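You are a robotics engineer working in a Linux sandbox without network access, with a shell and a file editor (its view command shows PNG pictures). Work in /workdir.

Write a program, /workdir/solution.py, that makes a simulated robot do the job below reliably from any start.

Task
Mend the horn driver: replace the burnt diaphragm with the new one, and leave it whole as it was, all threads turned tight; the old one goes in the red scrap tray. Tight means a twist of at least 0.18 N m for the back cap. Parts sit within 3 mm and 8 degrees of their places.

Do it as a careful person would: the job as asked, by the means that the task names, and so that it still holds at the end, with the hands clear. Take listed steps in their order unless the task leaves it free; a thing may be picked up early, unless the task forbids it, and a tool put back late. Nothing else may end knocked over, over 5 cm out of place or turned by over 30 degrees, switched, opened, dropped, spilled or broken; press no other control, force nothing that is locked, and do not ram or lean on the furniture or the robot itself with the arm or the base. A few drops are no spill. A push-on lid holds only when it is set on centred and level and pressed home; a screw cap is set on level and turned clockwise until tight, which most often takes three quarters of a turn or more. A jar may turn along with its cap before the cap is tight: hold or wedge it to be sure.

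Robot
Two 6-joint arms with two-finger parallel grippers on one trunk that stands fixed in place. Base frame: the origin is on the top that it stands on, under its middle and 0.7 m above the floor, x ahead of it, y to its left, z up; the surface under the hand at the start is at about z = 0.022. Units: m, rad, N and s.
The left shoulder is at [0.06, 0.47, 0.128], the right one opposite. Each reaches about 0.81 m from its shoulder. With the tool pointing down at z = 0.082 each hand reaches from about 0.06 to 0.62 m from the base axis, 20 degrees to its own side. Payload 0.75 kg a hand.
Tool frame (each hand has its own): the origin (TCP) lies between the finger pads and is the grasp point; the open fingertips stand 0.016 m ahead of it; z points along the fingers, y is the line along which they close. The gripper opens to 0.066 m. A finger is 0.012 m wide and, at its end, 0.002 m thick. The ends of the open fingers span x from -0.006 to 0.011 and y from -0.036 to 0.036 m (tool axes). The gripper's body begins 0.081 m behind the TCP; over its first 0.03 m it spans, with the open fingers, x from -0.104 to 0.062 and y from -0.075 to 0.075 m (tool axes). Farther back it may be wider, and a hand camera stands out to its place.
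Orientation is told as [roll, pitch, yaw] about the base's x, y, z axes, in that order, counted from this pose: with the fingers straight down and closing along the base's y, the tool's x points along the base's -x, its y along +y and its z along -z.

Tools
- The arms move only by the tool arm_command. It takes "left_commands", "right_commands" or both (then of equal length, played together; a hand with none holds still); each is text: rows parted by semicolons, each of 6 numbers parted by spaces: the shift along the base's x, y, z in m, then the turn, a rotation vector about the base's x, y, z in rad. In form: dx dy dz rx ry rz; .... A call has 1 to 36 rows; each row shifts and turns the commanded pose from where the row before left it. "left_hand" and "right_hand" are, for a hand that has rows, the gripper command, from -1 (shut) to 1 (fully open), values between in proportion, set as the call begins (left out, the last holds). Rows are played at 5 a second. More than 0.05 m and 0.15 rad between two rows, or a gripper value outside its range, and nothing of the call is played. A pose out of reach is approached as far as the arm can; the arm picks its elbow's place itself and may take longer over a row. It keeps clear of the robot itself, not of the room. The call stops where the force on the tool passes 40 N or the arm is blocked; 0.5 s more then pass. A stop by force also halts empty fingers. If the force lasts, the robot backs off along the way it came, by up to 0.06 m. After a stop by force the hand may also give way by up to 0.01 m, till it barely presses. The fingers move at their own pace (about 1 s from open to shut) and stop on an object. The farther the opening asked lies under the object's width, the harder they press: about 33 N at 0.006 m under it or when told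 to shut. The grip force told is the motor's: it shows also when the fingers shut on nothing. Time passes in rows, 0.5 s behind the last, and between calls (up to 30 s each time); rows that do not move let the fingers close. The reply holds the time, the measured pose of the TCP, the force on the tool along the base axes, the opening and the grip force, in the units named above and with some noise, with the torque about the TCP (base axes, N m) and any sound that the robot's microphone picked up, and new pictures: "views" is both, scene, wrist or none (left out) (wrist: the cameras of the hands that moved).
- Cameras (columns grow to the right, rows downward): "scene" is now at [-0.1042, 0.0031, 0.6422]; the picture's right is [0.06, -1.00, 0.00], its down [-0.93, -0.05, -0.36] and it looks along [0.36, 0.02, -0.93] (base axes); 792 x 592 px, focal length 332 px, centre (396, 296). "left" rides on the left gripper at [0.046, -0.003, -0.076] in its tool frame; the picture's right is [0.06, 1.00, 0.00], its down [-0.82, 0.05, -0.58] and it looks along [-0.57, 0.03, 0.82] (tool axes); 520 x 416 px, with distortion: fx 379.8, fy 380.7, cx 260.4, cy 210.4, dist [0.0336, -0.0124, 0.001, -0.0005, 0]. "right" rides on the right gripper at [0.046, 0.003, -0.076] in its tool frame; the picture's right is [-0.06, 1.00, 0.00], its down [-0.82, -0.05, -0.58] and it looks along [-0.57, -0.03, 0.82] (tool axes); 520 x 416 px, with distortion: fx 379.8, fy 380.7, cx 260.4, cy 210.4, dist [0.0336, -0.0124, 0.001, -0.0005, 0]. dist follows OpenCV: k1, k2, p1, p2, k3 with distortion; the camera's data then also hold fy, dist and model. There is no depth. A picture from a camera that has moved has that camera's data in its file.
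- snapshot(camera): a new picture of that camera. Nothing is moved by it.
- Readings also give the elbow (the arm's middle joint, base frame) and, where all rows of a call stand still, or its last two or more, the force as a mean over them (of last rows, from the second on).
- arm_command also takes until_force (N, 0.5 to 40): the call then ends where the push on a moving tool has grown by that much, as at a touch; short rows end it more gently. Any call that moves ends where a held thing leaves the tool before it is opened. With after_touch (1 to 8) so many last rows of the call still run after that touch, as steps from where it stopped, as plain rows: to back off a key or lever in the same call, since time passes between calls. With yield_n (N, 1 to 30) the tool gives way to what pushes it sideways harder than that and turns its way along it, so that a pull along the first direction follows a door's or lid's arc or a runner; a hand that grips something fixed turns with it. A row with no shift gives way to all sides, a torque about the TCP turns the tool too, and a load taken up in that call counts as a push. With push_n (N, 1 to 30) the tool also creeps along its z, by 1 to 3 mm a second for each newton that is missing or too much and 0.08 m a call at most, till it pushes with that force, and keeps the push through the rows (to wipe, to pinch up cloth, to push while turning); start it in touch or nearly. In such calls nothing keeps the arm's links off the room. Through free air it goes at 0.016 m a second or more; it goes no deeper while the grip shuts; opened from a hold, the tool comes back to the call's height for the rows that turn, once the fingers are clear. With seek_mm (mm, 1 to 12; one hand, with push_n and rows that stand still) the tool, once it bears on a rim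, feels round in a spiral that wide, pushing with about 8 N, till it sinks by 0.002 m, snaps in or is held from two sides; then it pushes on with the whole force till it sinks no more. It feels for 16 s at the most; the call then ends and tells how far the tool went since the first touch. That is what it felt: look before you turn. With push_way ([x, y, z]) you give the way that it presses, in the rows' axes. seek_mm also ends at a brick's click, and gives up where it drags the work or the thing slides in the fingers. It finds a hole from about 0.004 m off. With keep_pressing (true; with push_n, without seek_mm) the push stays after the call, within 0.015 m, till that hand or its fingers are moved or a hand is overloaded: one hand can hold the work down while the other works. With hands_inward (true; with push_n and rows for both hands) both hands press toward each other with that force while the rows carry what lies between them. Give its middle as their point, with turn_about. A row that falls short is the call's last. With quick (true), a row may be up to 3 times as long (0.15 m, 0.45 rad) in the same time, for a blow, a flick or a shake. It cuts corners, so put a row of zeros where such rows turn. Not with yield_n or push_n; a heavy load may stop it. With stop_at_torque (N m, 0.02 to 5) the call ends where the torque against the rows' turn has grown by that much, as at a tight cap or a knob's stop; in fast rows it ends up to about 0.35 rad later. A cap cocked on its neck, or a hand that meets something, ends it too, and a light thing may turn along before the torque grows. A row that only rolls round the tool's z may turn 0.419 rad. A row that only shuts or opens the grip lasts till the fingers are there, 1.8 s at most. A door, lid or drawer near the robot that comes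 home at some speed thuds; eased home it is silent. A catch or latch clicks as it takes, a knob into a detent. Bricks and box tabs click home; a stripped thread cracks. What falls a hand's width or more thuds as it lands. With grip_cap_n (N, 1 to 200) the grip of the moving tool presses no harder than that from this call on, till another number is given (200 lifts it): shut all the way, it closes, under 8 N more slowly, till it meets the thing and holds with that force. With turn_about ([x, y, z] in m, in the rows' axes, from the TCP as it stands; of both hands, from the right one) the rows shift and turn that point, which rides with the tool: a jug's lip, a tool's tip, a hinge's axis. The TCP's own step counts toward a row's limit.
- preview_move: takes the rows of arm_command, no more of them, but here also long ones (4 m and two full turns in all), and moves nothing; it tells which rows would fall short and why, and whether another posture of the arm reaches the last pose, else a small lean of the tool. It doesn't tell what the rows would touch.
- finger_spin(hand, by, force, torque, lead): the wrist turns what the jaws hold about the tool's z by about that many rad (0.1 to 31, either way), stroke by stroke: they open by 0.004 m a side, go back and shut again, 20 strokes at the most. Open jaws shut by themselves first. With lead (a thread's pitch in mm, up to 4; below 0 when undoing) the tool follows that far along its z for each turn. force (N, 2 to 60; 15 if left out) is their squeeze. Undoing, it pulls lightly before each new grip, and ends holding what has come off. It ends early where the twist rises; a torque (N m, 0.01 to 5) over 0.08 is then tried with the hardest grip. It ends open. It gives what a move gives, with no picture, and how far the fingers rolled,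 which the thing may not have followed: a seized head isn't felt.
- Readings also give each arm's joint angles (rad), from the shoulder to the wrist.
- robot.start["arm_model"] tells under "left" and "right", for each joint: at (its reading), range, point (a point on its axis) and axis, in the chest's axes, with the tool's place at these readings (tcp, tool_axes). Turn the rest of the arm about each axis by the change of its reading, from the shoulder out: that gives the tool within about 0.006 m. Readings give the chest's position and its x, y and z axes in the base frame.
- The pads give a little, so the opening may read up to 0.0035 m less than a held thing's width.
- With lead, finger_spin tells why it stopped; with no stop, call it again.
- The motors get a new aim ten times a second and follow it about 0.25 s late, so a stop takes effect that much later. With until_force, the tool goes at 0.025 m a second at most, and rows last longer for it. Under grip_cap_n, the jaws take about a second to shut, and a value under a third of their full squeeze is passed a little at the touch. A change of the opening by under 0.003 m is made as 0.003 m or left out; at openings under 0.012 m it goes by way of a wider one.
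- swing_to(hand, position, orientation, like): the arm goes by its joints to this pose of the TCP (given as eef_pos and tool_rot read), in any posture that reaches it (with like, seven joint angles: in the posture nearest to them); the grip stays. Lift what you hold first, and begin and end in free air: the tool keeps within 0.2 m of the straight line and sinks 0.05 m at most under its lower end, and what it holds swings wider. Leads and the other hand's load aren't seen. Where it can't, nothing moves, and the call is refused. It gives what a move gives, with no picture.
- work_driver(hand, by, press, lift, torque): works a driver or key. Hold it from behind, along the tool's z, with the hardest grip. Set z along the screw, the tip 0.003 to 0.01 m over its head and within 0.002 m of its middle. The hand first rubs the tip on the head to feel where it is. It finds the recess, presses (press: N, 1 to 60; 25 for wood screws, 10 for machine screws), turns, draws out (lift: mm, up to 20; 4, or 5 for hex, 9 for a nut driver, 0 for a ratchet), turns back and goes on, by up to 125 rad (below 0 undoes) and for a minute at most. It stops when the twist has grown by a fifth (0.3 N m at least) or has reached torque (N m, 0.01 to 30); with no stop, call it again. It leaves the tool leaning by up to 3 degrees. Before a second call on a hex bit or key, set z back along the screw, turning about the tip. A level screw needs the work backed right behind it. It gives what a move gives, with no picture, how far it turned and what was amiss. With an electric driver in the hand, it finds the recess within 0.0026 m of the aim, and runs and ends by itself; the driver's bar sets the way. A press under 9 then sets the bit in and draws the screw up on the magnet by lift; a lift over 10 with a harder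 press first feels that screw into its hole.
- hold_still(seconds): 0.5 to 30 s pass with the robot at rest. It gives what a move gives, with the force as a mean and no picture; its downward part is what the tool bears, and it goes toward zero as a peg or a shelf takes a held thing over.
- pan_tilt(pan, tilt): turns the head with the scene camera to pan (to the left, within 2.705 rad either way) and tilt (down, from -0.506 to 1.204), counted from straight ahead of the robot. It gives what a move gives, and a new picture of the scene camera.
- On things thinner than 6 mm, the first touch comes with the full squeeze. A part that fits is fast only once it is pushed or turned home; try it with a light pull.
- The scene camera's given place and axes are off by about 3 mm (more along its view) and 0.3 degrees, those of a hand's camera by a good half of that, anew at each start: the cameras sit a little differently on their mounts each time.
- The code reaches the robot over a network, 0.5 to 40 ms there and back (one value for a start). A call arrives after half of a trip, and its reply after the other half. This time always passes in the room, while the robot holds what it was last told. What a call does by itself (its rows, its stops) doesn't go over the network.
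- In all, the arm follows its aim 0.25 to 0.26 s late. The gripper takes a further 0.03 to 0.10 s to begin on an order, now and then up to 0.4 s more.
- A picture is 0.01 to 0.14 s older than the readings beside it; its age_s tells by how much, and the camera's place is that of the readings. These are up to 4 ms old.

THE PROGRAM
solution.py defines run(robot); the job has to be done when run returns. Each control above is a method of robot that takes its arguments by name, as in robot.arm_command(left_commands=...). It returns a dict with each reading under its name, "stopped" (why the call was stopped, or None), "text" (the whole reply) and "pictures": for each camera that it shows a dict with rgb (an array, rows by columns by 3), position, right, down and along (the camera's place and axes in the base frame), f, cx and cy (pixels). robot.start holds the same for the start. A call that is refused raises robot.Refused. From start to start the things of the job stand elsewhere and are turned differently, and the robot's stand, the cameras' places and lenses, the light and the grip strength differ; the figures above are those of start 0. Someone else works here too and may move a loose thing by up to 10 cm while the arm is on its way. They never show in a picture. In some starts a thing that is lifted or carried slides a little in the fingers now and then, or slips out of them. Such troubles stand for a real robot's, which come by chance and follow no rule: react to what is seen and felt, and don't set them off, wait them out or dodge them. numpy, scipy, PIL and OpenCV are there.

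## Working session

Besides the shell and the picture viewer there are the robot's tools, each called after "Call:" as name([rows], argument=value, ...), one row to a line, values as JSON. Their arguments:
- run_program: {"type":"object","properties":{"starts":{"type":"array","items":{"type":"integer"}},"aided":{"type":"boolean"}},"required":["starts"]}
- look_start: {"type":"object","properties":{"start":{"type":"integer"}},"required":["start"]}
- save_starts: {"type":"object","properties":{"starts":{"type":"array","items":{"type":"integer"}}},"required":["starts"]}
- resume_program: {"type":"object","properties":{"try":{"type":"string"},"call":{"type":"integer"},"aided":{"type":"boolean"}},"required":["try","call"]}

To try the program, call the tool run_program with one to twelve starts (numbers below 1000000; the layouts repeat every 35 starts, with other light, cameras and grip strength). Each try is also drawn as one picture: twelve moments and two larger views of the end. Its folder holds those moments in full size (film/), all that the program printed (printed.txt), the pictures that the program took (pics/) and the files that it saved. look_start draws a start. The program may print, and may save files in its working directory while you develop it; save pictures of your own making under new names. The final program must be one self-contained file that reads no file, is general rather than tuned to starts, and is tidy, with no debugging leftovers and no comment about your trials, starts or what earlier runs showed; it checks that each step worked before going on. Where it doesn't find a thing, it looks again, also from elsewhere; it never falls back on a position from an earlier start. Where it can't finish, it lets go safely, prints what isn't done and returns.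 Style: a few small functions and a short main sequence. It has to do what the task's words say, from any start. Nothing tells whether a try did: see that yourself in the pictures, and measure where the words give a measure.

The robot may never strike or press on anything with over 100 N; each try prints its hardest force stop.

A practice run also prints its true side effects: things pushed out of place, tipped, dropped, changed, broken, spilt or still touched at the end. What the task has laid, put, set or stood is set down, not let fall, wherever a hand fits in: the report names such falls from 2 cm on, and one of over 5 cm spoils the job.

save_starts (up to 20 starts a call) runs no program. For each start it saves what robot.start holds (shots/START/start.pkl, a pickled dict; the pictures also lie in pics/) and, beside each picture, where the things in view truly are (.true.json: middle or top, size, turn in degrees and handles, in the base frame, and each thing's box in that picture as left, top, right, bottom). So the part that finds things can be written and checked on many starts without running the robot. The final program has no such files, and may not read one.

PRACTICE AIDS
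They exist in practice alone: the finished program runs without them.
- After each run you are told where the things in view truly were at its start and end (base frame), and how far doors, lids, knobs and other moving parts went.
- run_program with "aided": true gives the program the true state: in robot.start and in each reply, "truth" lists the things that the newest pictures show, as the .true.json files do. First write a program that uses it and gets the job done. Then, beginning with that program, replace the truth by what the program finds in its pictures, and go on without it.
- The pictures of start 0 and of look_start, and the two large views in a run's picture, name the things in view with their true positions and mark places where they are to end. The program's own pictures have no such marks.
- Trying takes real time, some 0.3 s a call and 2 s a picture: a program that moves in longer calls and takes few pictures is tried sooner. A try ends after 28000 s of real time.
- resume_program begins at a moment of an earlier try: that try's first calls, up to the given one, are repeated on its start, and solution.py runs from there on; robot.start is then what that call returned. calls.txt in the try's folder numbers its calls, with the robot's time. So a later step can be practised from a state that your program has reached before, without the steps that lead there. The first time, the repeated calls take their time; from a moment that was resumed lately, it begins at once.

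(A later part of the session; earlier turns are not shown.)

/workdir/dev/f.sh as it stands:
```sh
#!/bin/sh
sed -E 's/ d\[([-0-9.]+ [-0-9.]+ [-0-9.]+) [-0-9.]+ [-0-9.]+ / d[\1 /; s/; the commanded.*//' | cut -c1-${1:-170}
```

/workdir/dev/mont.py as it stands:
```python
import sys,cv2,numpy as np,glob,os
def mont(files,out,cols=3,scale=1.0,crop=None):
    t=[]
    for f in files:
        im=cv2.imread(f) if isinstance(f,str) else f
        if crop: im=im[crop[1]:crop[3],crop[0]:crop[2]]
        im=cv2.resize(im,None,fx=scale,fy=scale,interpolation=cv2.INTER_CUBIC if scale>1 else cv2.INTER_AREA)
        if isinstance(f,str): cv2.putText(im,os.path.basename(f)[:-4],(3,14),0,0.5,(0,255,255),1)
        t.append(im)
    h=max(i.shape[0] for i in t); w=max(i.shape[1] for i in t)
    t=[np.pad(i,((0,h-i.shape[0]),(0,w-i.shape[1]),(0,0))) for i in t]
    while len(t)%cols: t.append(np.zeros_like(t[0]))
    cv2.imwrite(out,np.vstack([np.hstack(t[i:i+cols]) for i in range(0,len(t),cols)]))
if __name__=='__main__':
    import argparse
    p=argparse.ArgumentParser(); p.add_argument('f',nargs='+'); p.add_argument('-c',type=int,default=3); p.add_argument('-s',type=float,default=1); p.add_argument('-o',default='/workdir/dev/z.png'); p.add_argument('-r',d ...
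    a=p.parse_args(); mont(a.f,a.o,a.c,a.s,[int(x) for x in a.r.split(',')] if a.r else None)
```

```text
truly, at the end (base frame, m): new diaphragm middle [0.148, 0.125, 0.01], turned -114.0 degrees; clamp ring middle [0.23, -0.146, 0.005], turned -83.0 degrees; back cap middle [0.229, 0.043, 0.023], turned 35.0 degrees; burnt diaphragm middle [0.238, -0.061, 0.005], turned -147.0 degrees; scrap top [0.129, -0.253, 0.004], turned -95.0 degrees; radio tone knob middle [0.341, 0.156, 0.106], turned to 0.0 degrees (shut 0.0, open 270.0); red scrap tray middle [0.129, -0.253, 0.013], turned -95.0 degrees; radio tuning knob middle [0.341, 0.133, 0.106], turned to 0.0 degrees (shut 0.0, open 270.0); white parts tray middle [0.131, 0.174, 0.007], turned -114.0 degrees; radio volume knob middle [0.341, 0.11, 0.106], turned to 0.0 degrees (shut 0.0, open 270.0); black rubber strip middle [0.248, -0.349, 0.002], turned -89.0 degrees; portable radio middle [0.365, 0.196, 0.057], turned -90.0 degrees; pink repair ticket middle [0.29, -0.338, 0.001], its own corners [[0.301, -0.302, 0.0], [0.252, -0.337, 0.0], [0.279, -0.374, 0.0], [0.327, -0.339, 0.0]], 100% lying open; subwoofer cabinet middle [0.407, -0.373, 0.109], turned -54.0 degrees; horn driver magnet middle [0.14, -0.05, 0.036], turned -90.0 degrees; blue cable hank middle [0.433, 0.256, 0.062], turned -90.0 degrees
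truly, parts that move: radio tone knob turns from 0 (shut) to 270 (open) degrees: 0 at the start, 0 to 0 on the way, 0 at the end; radio tuning knob turns from 0 (shut) to 270 (open) degrees: 0 at the start, 0 to 0 on the way, 0 at the end; radio volume knob turns from 0 (shut) to 270 (open) degrees: 0 at the start, 0 to 0 on the way, 0 at the end; right bench drawer slides from 0 (shut) to 280 (open) mm: 0 at the start, 0 to 0 on the way, 0 at the end
Done: take the back cap off
Done: take the clamp ring off
burnt diaphragm: the scrap tray is not where it was
burnt diaphragm: the scrap tray is not where it was
burnt diaphragm: the scrap tray is not where it was
burnt diaphragm: the scrap tray is not where it was
burnt diaphragm: the scrap tray is not where it was
Not done: put the burnt diaphragm in the scrap tray
Not done: fit the new diaphragm
Not done: put the clamp ring back
Not done: screw the back cap on tight

start 32: the program ran to its end; ended at 546 s after 382 calls; force stops 0; side effects: none; picture: runs/022_start32/film.png
truly, at the start (base frame, m): new diaphragm middle [0.167, 0.144, 0.01], turned -79.0 degrees; back cap middle [0.14, -0.05, 0.067], turned -90.0 degrees; scrap top [0.138, -0.267, 0.004], turned -116.0 degrees; radio volume knob middle [0.341, 0.11, 0.106], turned to 0.0 degrees (shut 0.0, open 270.0); radio tuning knob middle [0.341, 0.133, 0.106], turned to 0.0 degrees (shut 0.0, open 270.0); amplifier board middle [0.356, -0.003, 0.066], turned -90.0 degrees; radio tone knob middle [0.341, 0.156, 0.106], turned to 0.0 degrees (shut 0.0, open 270.0); blue amplifier lead middle [0.401, 0.009, 0.054]; three-inch woofer middle [0.399, -0.056, 0.067], turned -78.0 degrees; terminal tag middle [0.364, -0.082, 0.051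], turned -40.0 degrees; radio mode slider middle [0.34, 0.195, 0.104], slid to 0.0 (shut 0.0, open 0.012); subwoofer cabinet middle [0.407, -0.373, 0.109], turned -54.0 degrees; square speaker box middle [0.405, -0.047, 0.026], turned -90.0 degrees; short cream wire middle [0.409, -0.099, 0.051], turned -90.0 degrees; small transformer middle [0.468, -0.007, 0.063], turned -132.0 degrees; horn driver magnet middle [0.14, -0.05, 0.036], turned -90.0 degrees
truly, at the end (base frame, m): new diaphragm middle [0.14, -0.05, 0.059], turned -91.0 degrees; back cap middle [0.14, -0.05, 0.067], turned -11.0 degrees; burnt diaphragm middle [0.139, -0.266, 0.009], turned -142.0 degrees; scrap top [0.138, -0.267, 0.004], turned -116.0 degrees; radio mode slider middle [0.34, 0.195, 0.104], slid to 0.0 (shut 0.0, open 0.012); radio tone knob middle [0.341, 0.156, 0.106], turned to 0.0 degrees (shut 0.0, open 270.0); radio tuning knob middle [0.341, 0.133, 0.106], turned to 0.0 degrees (shut 0.0, open 270.0); red scrap tray middle [0.138, -0.267, 0.013], turned -116.0 degrees; radio volume knob middle [0.341, 0.11, 0.106], turned to 0.0 degrees (shut 0.0, open 270.0); white parts tray middle [0.126, 0.175, 0.007], turned -79.0 degrees; black rubber strip middle [0.248, -0.349, 0.002], turned -89.0 degrees; portable radio middle [0.365, 0.196, 0.057], turned -90.0 degrees; pink repair ticket middle [0.29, -0.338, 0.001], its own corners [[0.301, -0.302, 0.0], [0.252, -0.337, 0.0], [0.279, -0.374, 0.0], [0.327, -0.339, 0.0]], 100% lying open; subwoofer cabinet middle [0.407, -0.373, 0.109], turned -54.0 degrees; blue cable hank middle [0.433, 0.256, 0.062], turned -90.0 degrees; horn driver magnet middle [0.14, -0.05, 0.036], turned -90.0 degrees
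truly, parts that move: radio volume knob turns from 0 (shut) to 270 (open) degrees: 0 at the start, 0 to 0 on the way, 0 at the end; radio tuning knob turns from 0 (shut) to 270 (open) degrees: 0 at the start, 0 to 0 on the way, 0 at the end; radio tone knob turns from 0 (shut) to 270 (open) degrees: 0 at the start, 0 to 0 on the way, 0 at the end; radio mode slider slides from 0 (shut) to 12 (open) mm: 0 at the start, 0 to 0 on the way, 0 at the end; right bench drawer slides from 0 (shut) to 280 (open) mm: 0 at the start, 0 to 0 on the way, 0 at the end; left bench drawer slides from 0 (shut) to 280 (open) mm: 0 at the start, 0 to 0 on the way, 0 at the end
Done: take the back cap off
Done: take the clamp ring off
Done: put the burnt diaphragm in the scrap tray
Done: fit the new diaphragm
Done: put the clamp ring back
back cap: stopped in row 6 (right hand): the held thing left the tool; the commanded pose is now the measured one
Done: screw the back cap on tight

start 33: the program ran to its end; ended at 522 s after 357 calls; force stops 0; side effects: none; picture: runs/022_start33/film.png
truly, at the start (base frame, m): new diaphragm middle [0.162, 0.12, 0.01], turned -92.0 degrees; back cap middle [0.14, -0.05, 0.067], turned -90.0 degrees; scrap top [0.08, -0.242, 0.004], turned -71.0 degrees; subwoofer cabinet middle [0.407, -0.373, 0.109], turned -54.0 degrees; new four-inch woofer middle [0.31, 0.45, 0.024], turned -90.0 degrees; insulating tape middle [0.43, 0.52, 0.01], turned -90.0 degrees; red speaker wire middle [0.409, -0.246, 0.024]; black speaker wire middle [0.409, -0.242, 0.024]; sanding block middle [0.45, 0.605, 0.015], turned 0.0 degrees; pink repair ticket middle [0.29, -0.338, 0.001], its own corners [[0.301, -0.302, 0.0], [0.252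, -0.337, 0.0], [0.279, -0.374, 0.0], [0.327, -0.339, 0.0]], 100% lying open; blue cable hank middle [0.433, 0.256, 0.062], turned -90.0 degrees; black flat screwdriver middle [0.483, -0.526, 0.029], turned -83.0 degrees; hand brush middle [0.615, 0.522, 0.039], turned -90.0 degrees; screw dish middle [0.29, 0.585, 0.01], turned -90.0 degrees; black rubber strip middle [0.248, -0.349, 0.002], turned -89.0 degrees; radio cord middle [0.585, 0.384, 0.013]
truly, at the end (base frame, m): new diaphragm middle [0.14, -0.05, 0.059], turned -90.0 degrees; back cap middle [0.14, -0.05, 0.067], turned 1.0 degrees; burnt diaphragm middle [0.08, -0.242, 0.009], turned -126.0 degrees; scrap top [0.08, -0.242, 0.004], turned -71.0 degrees; radio tone knob middle [0.341, 0.156, 0.106], turned to 0.0 degrees (shut 0.0, open 270.0); radio tuning knob middle [0.341, 0.133, 0.106], turned to 0.0 degrees (shut 0.0, open 270.0); radio volume knob middle [0.341, 0.11, 0.106], turned to 0.0 degrees (shut 0.0, open 270.0); red scrap tray middle [0.08, -0.242, 0.013], turned -71.0 degrees; white parts tray middle [0.13, 0.152, 0.007], turned -92.0 degrees; black rubber strip middle [0.248, -0.349, 0.002], turned -89.0 degrees; portable radio middle [0.365, 0.196, 0.057], turned -90.0 degrees; pink repair ticket middle [0.29, -0.338, 0.001], its own corners [[0.301, -0.302, 0.0], [0.252, -0.337, 0.0], [0.279, -0.374, 0.0], [0.327, -0.339, 0.0]], 100% lying open; subwoofer cabinet middle [0.407, -0.373, 0.109], turned -54.0 degrees; blue cable hank middle [0.433, 0.256, 0.062], turned -90.0 degrees; horn driver magnet middle [0.14, -0.05, 0.036], turned -90.0 degrees; new four-inch woofer middle [0.31, 0.45, 0.024], turned -90.0 degrees
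truly, parts that move: radio tone knob turns from 0 (shut) to 270 (open) degrees: 0 at the start, 0 to 0 on the way, 0 at the end; radio tuning knob turns from 0 (shut) to 270 (open) degrees: 0 at the start, 0 to 0 on the way, 0 at the end; radio volume knob turns from 0 (shut) to 270 (open) degrees: 0 at the start, 0 to 0 on the way, 0 at the end; right bench drawer slides from 0 (shut) to 280 (open) mm: 0 at the start, 0 to 0 on the way, 0 at the end; left bench drawer slides from 0 (shut) to 280 (open) mm: 0 at the start, 0 to 0 on the way, 0 at the end
Done: take the back cap off
Done: take the clamp ring off
Done: put the burnt diaphragm in the scrap tray
Done: fit the new diaphragm
Done: put the clamp ring back
Done: screw the back cap on tight

start 34: the program ran to its end; ended at 531 s after 360 calls; force stops 0; side effects: none; picture: runs/022_start34/film.png
truly, at the start (base frame, m): new diaphragm middle [0.156, 0.143, 0.01], turned -103.0 degrees; back cap middle [0.14, -0.05, 0.067], turned -90.0 degrees; scrap top [0.11, -0.266, 0.004], turned -102.0 degrees; subwoofer cabinet middle [0.407, -0.373, 0.109], turned -54.0 degrees; new four-inch woofer middle [0.31, 0.45, 0.024], turned -90.0 degrees; insulating tape middle [0.43, 0.52, 0.01], turned -90.0 degrees; black flat screwdriver middle [0.483, -0.526, 0.029], turned -83.0 degrees; sanding block middle [0.45, 0.605, 0.015], turned 0.0 degrees; red speaker wire middle [0.409, -0.246, 0.024]; screw dish middle [0.29, 0.585, 0.01], turned -90.0 degrees; black speaker wire middle [0.409, -0.242, 0.024]; blue cable hank middle [0.433, 0.256, 0.062], turned -90.0 degrees; pink repair ticket middle [0.29, -0.338, 0.001], its own corners [[0.301, -0.302, 0.0], [0.252, -0.337, 0.0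], [0.279, -0.374, 0.0], [0.327, -0.339, 0.0]], 100% lying open; hand brush middle [0.615, 0.522, 0.039], turned -90.0 degrees; black rubber strip middle [0.248, -0.349, 0.002], turned -89.0 degrees; radio cord middle [0.585, 0.384, 0.013]
truly, at the end (base frame, m): new diaphragm middle [0.14, -0.05, 0.059], turned -90.0 degrees; clamp ring middle [0.14, -0.05, 0.068], turned -90.0 degrees; back cap middle [0.14, -0.05, 0.067], turned 10.0 degrees; burnt diaphragm middle [0.11, -0.266, 0.009], turned -137.0 degrees; scrap top [0.11, -0.266, 0.004], turned -102.0 degrees; radio tone knob middle [0.341, 0.156, 0.106], turned to 0.0 degrees (shut 0.0, open 270.0); red scrap tray middle [0.11, -0.266, 0.013], turned -102.0 degrees; radio tuning knob middle [0.341, 0.133, 0.106], turned to 0.0 degrees (shut 0.0, open 270.0); white parts tray middle [0.131, 0.188, 0.007], turned -103.0 degrees; radio volume knob middle [0.341, 0.11, 0.106], turned to 0.0 degrees (shut 0.0, open 270.0); black rubber strip middle [0.248, -0.349, 0.002], turned -89.0 degrees; portable radio middle [0.365, 0.196, 0.057], turned -90.0 degrees; pink repair ticket middle [0.29, -0.338, 0.001], its own corners [[0.301, -0.302, 0.0], [0.252, -0.337, 0.0], [0.279, -0.374, 0.0], [0.327, -0.339, 0.0]], 100% lying open; subwoofer cabinet middle [0.407, -0.373, 0.109], turned -54.0 degrees; horn driver magnet middle [0.14, -0.05, 0.036], turned -90.0 degrees; blue cable hank middle [0.433, 0.256, 0.062], turned -90.0 degrees
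truly, parts that move: radio tone knob turns from 0 (shut) to 270 (open) degrees: 0 at the start, 0 to 0 on the way, 0 at the end; radio tuning knob turns from 0 (shut) to 270 (open) degrees: 0 at the start, 0 to 0 on the way, 0 at the end; radio volume knob turns from 0 (shut) to 270 (open) degrees: 0 at the start, 0 to 0 on the way, 0 at the end; iron heat dial turns from 0 (shut) to 240 (open) degrees: 140 at the start, 140 to 140 on the way, 140 at the end; right bench drawer slides from 0 (shut) to 280 (open) mm: 0 at the start, 0 to 0 on the way, 0 at the end; left bench drawer slides from 0 (shut) to 280 (open) mm: 0 at the start, 0 to 0 on the way, 0 at the end
Done: take the back cap off
Done: take the clamp ring off
Done: put the burnt diaphragm in the scrap tray
Done: fit the new diaphragm
Done: put the clamp ring back
Done: screw the back cap on tight

start 40: the program ran to its end; ended at 522 s after 363 calls; force stops 0; side effects: none; picture: runs/022_start40/film.png
truly, at the start (base frame, m): new diaphragm middle [0.186, 0.146, 0.01], turned -68.0 degrees; back cap middle [0.14, -0.05, 0.067], turned -90.0 degrees; scrap top [0.1, -0.26, 0.004], turned -66.0 degrees; subwoofer cabinet middle [0.407, -0.373, 0.109], turned -54.0 degrees; radio volume knob middle [0.341, 0.11, 0.106], turned to 0.0 degrees (shut 0.0, open 270.0); radio tuning knob middle [0.341, 0.133, 0.106], turned to 0.0 degrees (shut 0.0, open 270.0); radio tone knob middle [0.341, 0.156, 0.106], turned to 0.0 degrees (shut 0.0, open 270.0); amplifier board middle [0.356, -0.003, 0.066], turned -90.0 degrees; radio mode slider middle [0.34, 0.195, 0.104], slid to 0.0 (shut 0.0, open 0.012); blue amplifier lead middle [0.401, 0.009, 0.054]; three-inch woofer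 middle [0.399, -0.056, 0.067], turned -78.0 degrees; terminal tag middle [0.364, -0.082, 0.051], turned -40.0 degrees; red speaker wire middle [0.409, -0.246, 0.024]; black speaker wire middle [0.409, -0.242, 0.024]; pink repair ticket middle [0.29, -0.338, 0.001], its own corners [[0.301, -0.302, 0.0], [0.252, -0.337, 0.0], [0.279, -0.374, 0.0], [0.327, -0.339, 0.0]], 100% lying open; small transformer middle [0.468, -0.007, 0.063], turned -132.0 degrees
truly, at the end (base frame, m): new diaphragm middle [0.14, -0.05, 0.059], turned -91.0 degrees; clamp ring middle [0.141, -0.051, 0.068], turned -90.0 degrees; back cap middle [0.14, -0.05, 0.067], turned -11.0 degrees; burnt diaphragm middle [0.1, -0.261, 0.009], turned -133.0 degrees; scrap top [0.1, -0.26, 0.004], turned -66.0 degrees; radio tone knob middle [0.341, 0.156, 0.106], turned to 0.0 degrees (shut 0.0, open 270.0); radio tuning knob middle [0.341, 0.133, 0.106], turned to 0.0 degrees (shut 0.0, open 270.0); red scrap tray middle [0.1, -0.26, 0.013], turned -66.0 degrees; radio volume knob middle [0.341, 0.11, 0.106], turned to 0.0 degrees (shut 0.0, open 270.0); white parts tray middle [0.139, 0.169, 0.007], turned -68.0 degrees; black rubber strip middle [0.248, -0.349, 0.002], turned -89.0 degrees; portable radio middle [0.365, 0.196, 0.057], turned -90.0 degrees; pink repair ticket middle [0.29, -0.338, 0.001], its own corners [[0.301, -0.302, 0.0], [0.252, -0.337, 0.0], [0.279, -0.374, 0.0], [0.327, -0.339, 0.0]], 100% lying open; subwoofer cabinet middle [0.407, -0.373, 0.109], turned -54.0 degrees; blue cable hank middle [0.433, 0.256, 0.062], turned -90.0 degrees; horn driver magnet middle [0.14, -0.05, 0.036], turned -91.0 degrees
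truly, parts that move: radio volume knob turns from 0 (shut) to 270 (open) degrees: 0 at the start, 0 to 0 on the way, 0 at the end; radio tuning knob turns from 0 (shut) to 270 (open) degrees: 0 at the start, 0 to 0 on the way, 0 at the end; radio tone knob turns from 0 (shut) to 270 (open) degrees: 0 at the start, 0 to 0 on the way, 0 at the end; radio mode slider slides from 0 (shut) to 12 (open) mm: 0 at the start, 0 to 0 on the way, 0 at the end; right bench drawer slides from 0 (shut) to 280 (open) mm: 0 at the start, 0 to 0 on the way, 0 at the end; left bench drawer slides from 0 (shut) to 280 (open) mm: 0 at the start, 0 to 0 on the way, 0 at the end
Done: take the back cap off
Done: take the clamp ring off
Done: put the burnt diaphragm in the scrap tray
Done: fit the new diaphragm
Done: put the clamp ring back
Done: screw the back cap on tight

start 41: the program ran to its end; ended at 539 s after 381 calls; force stops 0; side effects: none; picture: runs/022_start41/film.png
truly, at the start (base frame, m): new diaphragm middle [0.193, 0.136, 0.01], turned -82.0 degrees; back cap middle [0.14, -0.05, 0.067], turned -90.0 degrees; scrap top [0.126, -0.244, 0.004], turned -99.0 degrees; radio volume knob middle [0.341, 0.11, 0.106], turned to 0.0 degrees (shut 0.0, open 270.0); radio tuning knob middle [0.341, 0.133, 0.106], turned to 0.0 degrees (shut 0.0, open 270.0); radio tone knob middle [0.341, 0.156, 0.106], turned to 0.0 degrees (shut 0.0, open 270.0); amplifier board middle [0.356, -0.003, 0.066], turned -90.0 degrees; blue amplifier lead middle [0.401, 0.009, 0.054]; subwoofer cabinet middle [0.407, -0.373, 0.109], turned -54.0 degrees; three-inch woofer middle [0.399, -0.056, 0.067], turned -78.0 degrees; small transformer middle [0.468, -0.007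, 0.063], turned -132.0 degrees; terminal tag middle [0.364, -0.082, 0.051], turned -40.0 degrees; portable radio middle [0.365, 0.196, 0.057], turned -90.0 degrees; square speaker box middle [0.405, -0.047, 0.026], turned -90.0 degrees; red crocodile clip middle [0.482, -0.046, 0.053], turned 118.0 degrees; small dusty driver middle [0.551, 0.061, 0.075], turned -130.0 degrees
truly, at the end (base frame, m): new diaphragm middle [0.14, -0.05, 0.059], turned -90.0 degrees; back cap middle [0.14, -0.05, 0.067], turned 3.0 degrees; burnt diaphragm middle [0.126, -0.244, 0.009], turned -140.0 degrees; scrap top [0.126, -0.244, 0.004], turned -99.0 degrees; radio tone knob middle [0.341, 0.156, 0.106], turned to 0.0 degrees (shut 0.0, open 270.0); radio tuning knob middle [0.341, 0.133, 0.106], turned to 0.0 degrees (shut 0.0, open 270.0); red scrap tray middle [0.126, -0.244, 0.013], turned -99.0 degrees; white parts tray middle [0.153, 0.169, 0.007], turned -82.0 degrees; radio volume knob middle [0.341, 0.11, 0.106], turned to 0.0 degrees (shut 0.0, open 270.0); black rubber strip middle [0.248, -0.349, 0.002], turned -89.0 degrees; portable radio middle [0.365, 0.196, 0.057], turned -90.0 degrees; pink repair ticket middle [0.29, -0.338, 0.001], its own corners [[0.301, -0.302, 0.0], [0.252, -0.337, 0.0], [0.279, -0.374, 0.0], [0.327, -0.339, 0.0]], 100% lying open; subwoofer cabinet middle [0.407, -0.373, 0.109], turned -54.0 degrees; blue cable hank middle [0.433, 0.256, 0.062], turned -90.0 degrees; horn driver magnet middle [0.14, -0.05, 0.036], turned -90.0 degrees; new four-inch woofer middle [0.31, 0.45, 0.024], turned -90.0 degrees
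truly, parts that move: radio volume knob turns from 0 (shut) to 270 (open) degrees: 0 at the start, 0 to 0 on the way, 0 at the end; radio tuning knob turns from 0 (shut) to 270 (open) degrees: 0 at the start, 0 to 0 on the way, 0 at the end; radio tone knob turns from 0 (shut) to 270 (open) degrees: 0 at the start, 0 to 0 on the way, 0 at the end; right bench drawer slides from 0 (shut) to 280 (open) mm: 0 at the start, 0 to 0 on the way, 0 at the end; left bench drawer slides from 0 (shut) to 280 (open) mm: 0 at the start, 0 to 0 on the way, 0 at the end
back cap: stopped in row 8 (right hand): the held thing left the tool; the commanded pose is now the measured one
Done: take the back cap off
Done: take the clamp ring off
Done: put the burnt diaphragm in the scrap tray
Done: fit the new diaphragm
Done: put the clamp ring back
Done: screw the back cap on tight

start 43: the program ran to its end; ended at 569 s after 408 calls; force stops 0; side effects: none; picture: runs/022_start43/film.png
truly, at the start (base frame, m): new diaphragm middle [0.117, 0.171, 0.01], turned -115.0 degrees; back cap middle [0.14, 0.0, 0.067], turned -90.0 degrees; scrap top [0.138, -0.203, 0.004], turned -72.0 degrees; radio volume knob middle [0.341, 0.16, 0.106], turned to 0.0 degrees (shut 0.0, open 270.0); radio tuning knob middle [0.341, 0.183, 0.106], turned to 0.0 degrees (shut 0.0, open 270.0); radio tone knob middle [0.341, 0.206, 0.106], turned to 0.0 degrees (shut 0.0, open 270.0); amplifier board middle [0.356, 0.047, 0.066], turned -90.0 degrees; radio mode slider middle [0.34, 0.245, 0.104], slid to 0.0 (shut 0.0, open 0.012); blue amplifier lead middle [0.401, 0.059, 0.054]; terminal tag middle [0.364, -0.032, 0.051], turned -40.0 degrees; short cream wire middle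 [0.409, -0.049, 0.051], turned -90.0 degrees; three-inch woofer middle [0.399, -0.006, 0.067], turned -78.0 degrees; black speaker wire middle [0.409, -0.192, 0.024]; small transformer middle [0.468, 0.043, 0.063], turned -132.0 degrees; red speaker wire middle [0.409, -0.196, 0.024]; portable radio middle [0.365, 0.246, 0.057], turned -90.0 degrees
truly, at the end (base frame, m): new diaphragm middle [0.14, 0.0, 0.059], turned -90.0 degrees; back cap middle [0.14, 0.0, 0.067], turned -22.0 degrees; burnt diaphragm middle [0.139, -0.203, 0.009], turned -138.0 degrees; scrap top [0.138, -0.203, 0.004], turned -72.0 degrees; radio tone knob middle [0.341, 0.206, 0.106], turned to 0.0 degrees (shut 0.0, open 270.0); radio tuning knob middle [0.341, 0.183, 0.106], turned to 0.0 degrees (shut 0.0, open 270.0); radio volume knob middle [0.341, 0.16, 0.106], turned to 0.0 degrees (shut 0.0, open 270.0); red scrap tray middle [0.138, -0.203, 0.013], turned -72.0 degrees; white parts tray middle [0.101, 0.22, 0.007], turned -115.0 degrees; black rubber strip middle [0.248, -0.299, 0.002], turned -89.0 degrees; pink repair ticket middle [0.29, -0.288, 0.001], its own corners [[0.301, -0.252, 0.0], [0.252, -0.287, 0.0], [0.279, -0.324, 0.0], [0.327, -0.289, 0.0]], 100% lying open; portable radio middle [0.365, 0.246, 0.057], turned -90.0 degrees; subwoofer cabinet middle [0.407, -0.323, 0.109], turned -54.0 degrees; blue cable hank middle [0.433, 0.306, 0.062], turned -90.0 degrees; amplifier board middle [0.356, 0.047, 0.066], turned -90.0 degrees; black speaker wire middle [0.409, -0.192, 0.024]
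truly, parts that move: radio volume knob turns from 0 (shut) to 270 (open) degrees: 0 at the start, 0 to 0 on the way, 0 at the end; radio tuning knob turns from 0 (shut) to 270 (open) degrees: 0 at the start, 0 to 0 on the way, 0 at the end; radio tone knob turns from 0 (shut) to 270 (open) degrees: 0 at the start, 0 to 0 on the way, 0 at the end; radio mode slider slides from 0 (shut) to 12 (open) mm: 0 at the start, 0 to 0 on the way, 0 at the end; right bench drawer slides from 0 (shut) to 280 (open) mm: 0 at the start, 0 to 0 on the way, 0 at the end; left bench drawer slides from 0 (shut) to 280 (open) mm: 0 at the start, 0 to 0 on the way, 0 at the end
Done: take the back cap off
Done: take the clamp ring off
Done: put the burnt diaphragm in the scrap tray
Done: fit the new diaphragm
Done: put the clamp ring back
Done: screw the back cap on tight

start 54: the program ran to its end; ended at 530 s after 377 calls; force stops 0; side effects: none; picture: runs/022_start54/film.png
truly, at the start (base frame, m): new diaphragm middle [0.1, 0.121, 0.01], turned -96.0 degrees; back cap middle [0.14, -0.05, 0.067], turned -90.0 degrees; scrap top [0.058, -0.25, 0.004], turned -88.0 degrees; subwoofer cabinet middle [0.407, -0.373, 0.109], turned -54.0 degrees; new four-inch woofer middle [0.31, 0.45, 0.024], turned -90.0 degrees; insulating tape middle [0.43, 0.52, 0.01], turned -90.0 degrees; red speaker wire middle [0.409, -0.246, 0.024]; black speaker wire middle [0.409, -0.242, 0.024]; pink repair ticket middle [0.29, -0.338, 0.001], its own corners [[0.301, -0.302, 0.0], [0.252, -0.337, 0.0], [0.279, -0.374, 0.0], [0.327, -0.339, 0.0]], 100% lying open; black rubber strip middle [0.248, -0.349, 0.002], turned -89.0 degrees; sanding block middle [0.45, 0.605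, 0.015], turned 0.0 degrees; blue cable hank middle [0.433, 0.256, 0.062], turned -90.0 degrees; hand brush middle [0.615, 0.522, 0.039], turned -90.0 degrees; radio cord middle [0.585, 0.384, 0.013]; radio mode slider middle [0.34, 0.195, 0.104], slid to 0.0 (shut 0.0, open 0.012); terminal tag middle [0.364, -0.082, 0.051], turned -40.0 degrees
truly, at the end (base frame, m): new diaphragm middle [0.14, -0.05, 0.059], turned -90.0 degrees; back cap middle [0.14, -0.05, 0.067], turned -2.0 degrees; burnt diaphragm middle [0.059, -0.25, 0.009], turned -122.0 degrees; scrap top [0.058, -0.25, 0.004], turned -88.0 degrees; radio tone knob middle [0.341, 0.156, 0.106], turned to 0.0 degrees (shut 0.0, open 270.0); radio tuning knob middle [0.341, 0.133, 0.106], turned to 0.0 degrees (shut 0.0, open 270.0); radio volume knob middle [0.341, 0.11, 0.106], turned to 0.0 degrees (shut 0.0, open 270.0); red scrap tray middle [0.058, -0.25, 0.013], turned -88.0 degrees; black rubber strip middle [0.248, -0.349, 0.002], turned -89.0 degrees; white parts tray middle [0.069, 0.163, 0.007], turned -96.0 degrees; pink repair ticket middle [0.29, -0.338, 0.001], its own corners [[0.301, -0.302, 0.0], [0.252, -0.337, 0.0], [0.279, -0.374, 0.0], [0.327, -0.339, 0.0]], 100% lying open; portable radio middle [0.365, 0.196, 0.057], turned -90.0 degrees; subwoofer cabinet middle [0.407, -0.373, 0.109], turned -54.0 degrees; horn driver magnet middle [0.14, -0.05, 0.036], turned -90.0 degrees; blue cable hank middle [0.433, 0.256, 0.062], turned -90.0 degrees; black speaker wire middle [0.409, -0.242, 0.024]
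truly, parts that move: radio mode slider slides from 0 (shut) to 12 (open) mm: 0 at the start, 0 to 0 on the way, 0 at the end; radio tone knob turns from 0 (shut) to 270 (open) degrees: 0 at the start, 0 to 0 on the way, 0 at the end; radio tuning knob turns from 0 (shut) to 270 (open) degrees: 0 at the start, 0 to 0 on the way, 0 at the end; radio volume knob turns from 0 (shut) to 270 (open) degrees: 0 at the start, 0 to 0 on the way, 0 at the end; right bench drawer slides from 0 (shut) to 280 (open) mm: 0 at the start, 0 to 0 on the way, 0 at the end; left bench drawer slides from 0 (shut) to 280 (open) mm: 0 at the start, 0 to 0 on the way, 0 at the end
Done: take the back cap off
Done: take the clamp ring off
Done: put the burnt diaphragm in the scrap tray
Done: fit the new diaphragm
Done: put the clamp ring back
Done: screw the back cap on tight

start 60: the program ran to its end; ended at 565 s after 392 calls; force stops 0; side effects: none; picture: runs/022_start60/film.png
truly, at the start (base frame, m): new diaphragm middle [0.154, 0.158, 0.01], turned -93.0 degrees; back cap middle [0.14, -0.05, 0.067], turned -90.0 degrees; scrap top [0.059, -0.232, 0.004], turned -96.0 degrees; subwoofer cabinet middle [0.407, -0.373, 0.109], turned -54.0 degrees; new four-inch woofer middle [0.31, 0.45, 0.024], turned -90.0 degrees; insulating tape middle [0.43, 0.52, 0.01], turned -90.0 degrees; red speaker wire middle [0.409, -0.246, 0.024]; black speaker wire middle [0.409, -0.242, 0.024]; black flat screwdriver middle [0.483, -0.526, 0.029], turned -83.0 degrees; sanding block middle [0.45, 0.605, 0.015], turned 0.0 degrees; blue cable hank middle [0.433, 0.256, 0.062], turned -90.0 degrees; pink repair ticket middle [0.29, -0.338, 0.001], its own corners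 [[0.301, -0.302, 0.0], [0.252, -0.337, 0.0], [0.279, -0.374, 0.0], [0.327, -0.339, 0.0]], 100% lying open; hand brush middle [0.615, 0.522, 0.039], turned -90.0 degrees; screw dish middle [0.29, 0.585, 0.01], turned -90.0 degrees; black rubber strip middle [0.248, -0.349, 0.002], turned -89.0 degrees; radio mode slider middle [0.34, 0.195, 0.104], slid to 0.0 (shut 0.0, open 0.012)
truly, at the end (base frame, m): new diaphragm middle [0.14, -0.05, 0.059], turned -89.0 degrees; clamp ring middle [0.14, -0.05, 0.068], turned -90.0 degrees; back cap middle [0.14, -0.05, 0.067], turned 7.0 degrees; burnt diaphragm middle [0.059, -0.232, 0.009], turned -123.0 degrees; scrap top [0.059, -0.232, 0.004], turned -96.0 degrees; radio tone knob middle [0.341, 0.156, 0.106], turned to 0.0 degrees (shut 0.0, open 270.0); radio tuning knob middle [0.341, 0.133, 0.106], turned to 0.0 degrees (shut 0.0, open 270.0); white parts tray middle [0.121, 0.198, 0.007], turned -93.0 degrees; radio volume knob middle [0.341, 0.11, 0.106], turned to 0.0 degrees (shut 0.0, open 270.0); red scrap tray middle [0.059, -0.232, 0.013], turned -96.0 degrees; black rubber strip middle [0.248, -0.349, 0.002], turned -89.0 degrees; portable radio middle [0.365, 0.196, 0.057], turned -90.0 degrees; pink repair ticket middle [0.29, -0.338, 0.001], its own corners [[0.301, -0.302, 0.0], [0.252, -0.337, 0.0], [0.279, -0.374, 0.0], [0.327, -0.339, 0.0]], 100% lying open; subwoofer cabinet middle [0.407, -0.373, 0.109], turned -54.0 degrees; horn driver magnet middle [0.14, -0.05, 0.036], turned -90.0 degrees; blue cable hank middle [0.433, 0.256, 0.062], turned -90.0 degrees
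truly, parts that move: radio mode slider slides from 0 (shut) to 12 (open) mm: 0 at the start, 0 to 0 on the way, 0 at the end; radio tone knob turns from 0 (shut) to 270 (open) degrees: 0 at the start, 0 to 0 on the way, 0 at the end; radio tuning knob turns from 0 (shut) to 270 (open) degrees: 0 at the start, 0 to 0 on the way, 0 at the end; radio volume knob turns from 0 (shut) to 270 (open) degrees: 0 at the start, 0 to 0 on the way, 0 at the end; right bench drawer slides from 0 (shut) to 280 (open) mm: 0 at the start, 0 to 0 on the way, 0 at the end; left bench drawer slides from 0 (shut) to 280 (open) mm: 0 at the start, 0 to 0 on the way, 0 at the end
Done: take the back cap off
Done: take the clamp ring off
Done: put the burnt diaphragm in the scrap tray
Done: fit the new diaphragm
Done: put the clamp ring back
Done: screw the back cap on tight
```

```bash
cd /workdir; grep -h TRAY runs/0{16,17,18,22}_start*/log.txt | awk '{printf "%.2f ", $2}'; echo; grep -B3 TRAY runs/022_start31/log.txt | sh dev/f.sh 150; grep -H -E 'TROUBLE' runs/022*/log.txt | cut -c1-120; for d in runs/022*; do grep -E 'Mz' $d/log.txt | tail -14 | awk '{for(i=1;i<=NF;i++) if($i=="Mz" && $(i+1)>m) m=$(i+1)} END{printf "%s ", m}'; done
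```

```text
1.00 1.00 1.00 1.00 1.00 1.00 1.00 1.00 1.00 0.24 0.34 0.21 0.70 1.00 1.00 1.00 1.00 0.97 1.00 1.00 1.00 1.00 1.00 0.98 0.63 0.54 0.57 0.54 0.48 1.00 1.00 1.00 1.00 1.00 1.00 1.00 1.00 
      T burnt diaphragm [0.126, -0.252, 0.037] -141.0 1
   miss [0.0 1.0 -0.3 -9.4 -0.2 -1.1] at [131.0 -252.2 52.7]
   143 see burnt diaphragm q 0.92 [131.6 -253.0 34.1] tilt[-0.5 -10.9] yaw -0.892 moved [-0.4 -0.1 -0.1]
   TRAY 0.6341463414634146 [-13.0 -0.9 2.7 -0.0 4.2 -3.2]
--
      T burnt diaphragm [0.126, -0.249, 0.036] -142.0 1
   miss [-0.2 -0.5 -0.3 2.3 -4.1 -3.3] at [130.2 -249.4 53.0]
   199 see burnt diaphragm q 0.92 [132.0 -251.6 34.3] tilt[2.5 -0.5] yaw -0.887 moved [-0.1 -0.0 -0.0]
   TRAY 0.5384615384615384 [-12.1 -0.2 0.0 -0.6 4.1 11.5]
--
      T burnt diaphragm [0.126, -0.249, 0.038] -143.0 1
   miss [-0.6 -0.7 -0.8 -3.1 0.9 5.9] at [130.5 -249.4 53.8]
   256 see burnt diaphragm q 0.92 [132.6 -251.2 35.1] tilt[0.8 -5.3] yaw -0.896 moved [-0.1 0.1 0.3]
   TRAY 0.5714285714285714 [-12.6 -2.6 2.5 0.5 5.2 11.0]
--
      T burnt diaphragm [0.124, -0.25, 0.037] -143.0 1
   miss [1.3 -0.2 -0.1 -3.5 -6.2 4.1] at [128.4 -249.6 52.1]
   319 see burnt diaphragm q 0.92 [130.6 -251.5 34.1] tilt[5.7 -5.3] yaw -0.894 moved [0.0 0.3 0.0]
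   TRAY 0.5428571428571428 [-12.8 -2.0 2.5 -0.5 10.1 23.5]
--
      T burnt diaphragm [0.122, -0.252, 0.033] -165.0 1
   miss [-0.4 0.2 -0.6 -6.7 -1.9 1.3] at [129.4 -248.3 51.7]
   386 see burnt diaphragm q 0.89 [132.6 -251.7 34.6] tilt[7.1 -11.8] yaw -1.278 moved [0.2 0.4 0.0]
   TRAY 0.4772727272727273 [-8.0 -2.3 -1.6 -4.8 -3.4 12.4]
runs/022_start31/log.txt:!! TROUBLE the scrap tray is not where it was
runs/022_start31/log.txt:!! TROUBLE the scrap tray is not where it was
runs/022_start31/log.txt:!! TROUBLE the scrap tray is not where it was
runs/022_start31/log.txt:!! TROUBLE the scrap tray is not where it was
runs/022_start31/log.txt:!! TROUBLE the scrap tray is not where it was
runs/022_start32/log.txt:!! TROUBLE stopped in row 6 (right hand): the held thing left the tool; the commanded pose is n
runs/022_start41/log.txt:!! TROUBLE stopped in row 8 (right hand): the held thing left the tool; the commanded pose is n
0.45 0.48 0.51 0.02 0.4 0.44 0.51 0.38 0.37 0.37 0.49 0.35 
```

```bash
cd /workdir; python dev/mont.py runs/022_start31/fit143.png runs/022_start31/fit006.png -c 2 -s 1.2; grep -H TRAY runs/0{16,17,18}_start*/log.txt | awk '$3<0.9' | cut -c1-120; ls runs/022_start31/pics | head -3;  ls runs/022_start31/pics | wc -l
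```

```text
runs/017_start7/log.txt:   TRAY 0.2413793103448276 [-1.2 -18.8 -0.5 -1.9 -1.2 29.1]
runs/017_start7/log.txt:   TRAY 0.34375 [-2.2 -14.9 -0.1 -37.6 -6.9 -65.2]
runs/017_start7/log.txt:   TRAY 0.20689655172413793 [-1.2 -14.3 0.0 -18.1 -3.0 -69.2]
runs/017_start7/log.txt:   TRAY 0.7 [-1.0 -12.8 0.2 -23.8 -3.1 -118.6]
000_left.json
000_left.png
000_right.json
118[ WARN:0@0.022] global loadsave.cpp:275 findDecoder imread_('runs/022_start31/fit006.png'): can't open/read file: check file path/integrity
Traceback (most recent call last):
  File "/workdir/dev/mont.py", line 17, in <module>
    a=p.parse_args(); mont(a.f,a.o,a.c,a.s,[int(x) for x in a.r.split(',')] if a.r else None)
                      ~~~~^^^^^^^^^^^^^^^^^^^^^^^^^^^^^^^^^^^^^^^^^^^^^^^^^^^^^^^^^^^^^^^^^^^
  File "/workdir/dev/mont.py", line 7, in mont
    im=cv2.resize(im,None,fx=scale,fy=scale,interpolation=cv2.INTER_CUBIC if scale>1 else cv2.INTER_AREA)
cv2.error: OpenCV(4.12.0) /io/opencv/modules/imgproc/src/resize.cpp:4208: error: (-215:Assertion failed) !ssize.empty() in function 'resize'
```

View /workdir/dev/z.png

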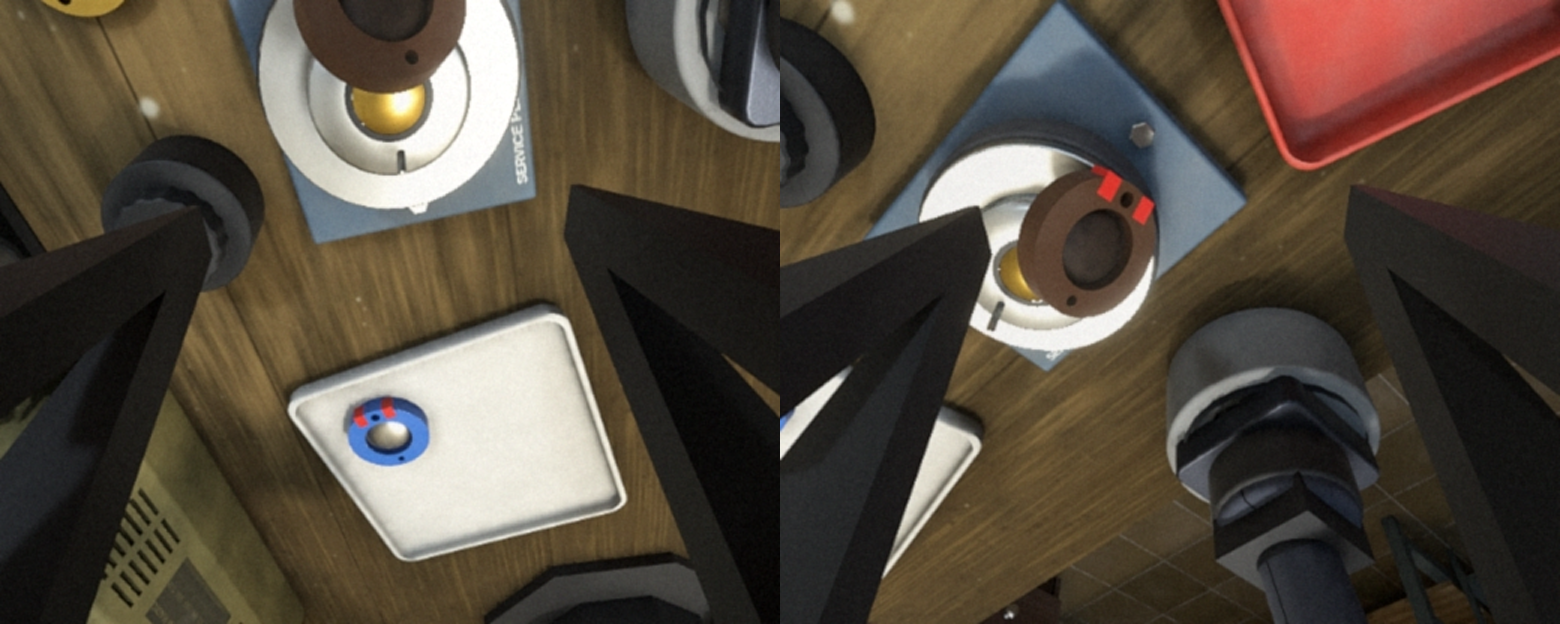

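```bash
cd /workdir; python dev/mont.py runs/022_start31/fit143.png runs/022_start31/fit199.png -c 2 -s 1.2
```

```text
(no output)
```

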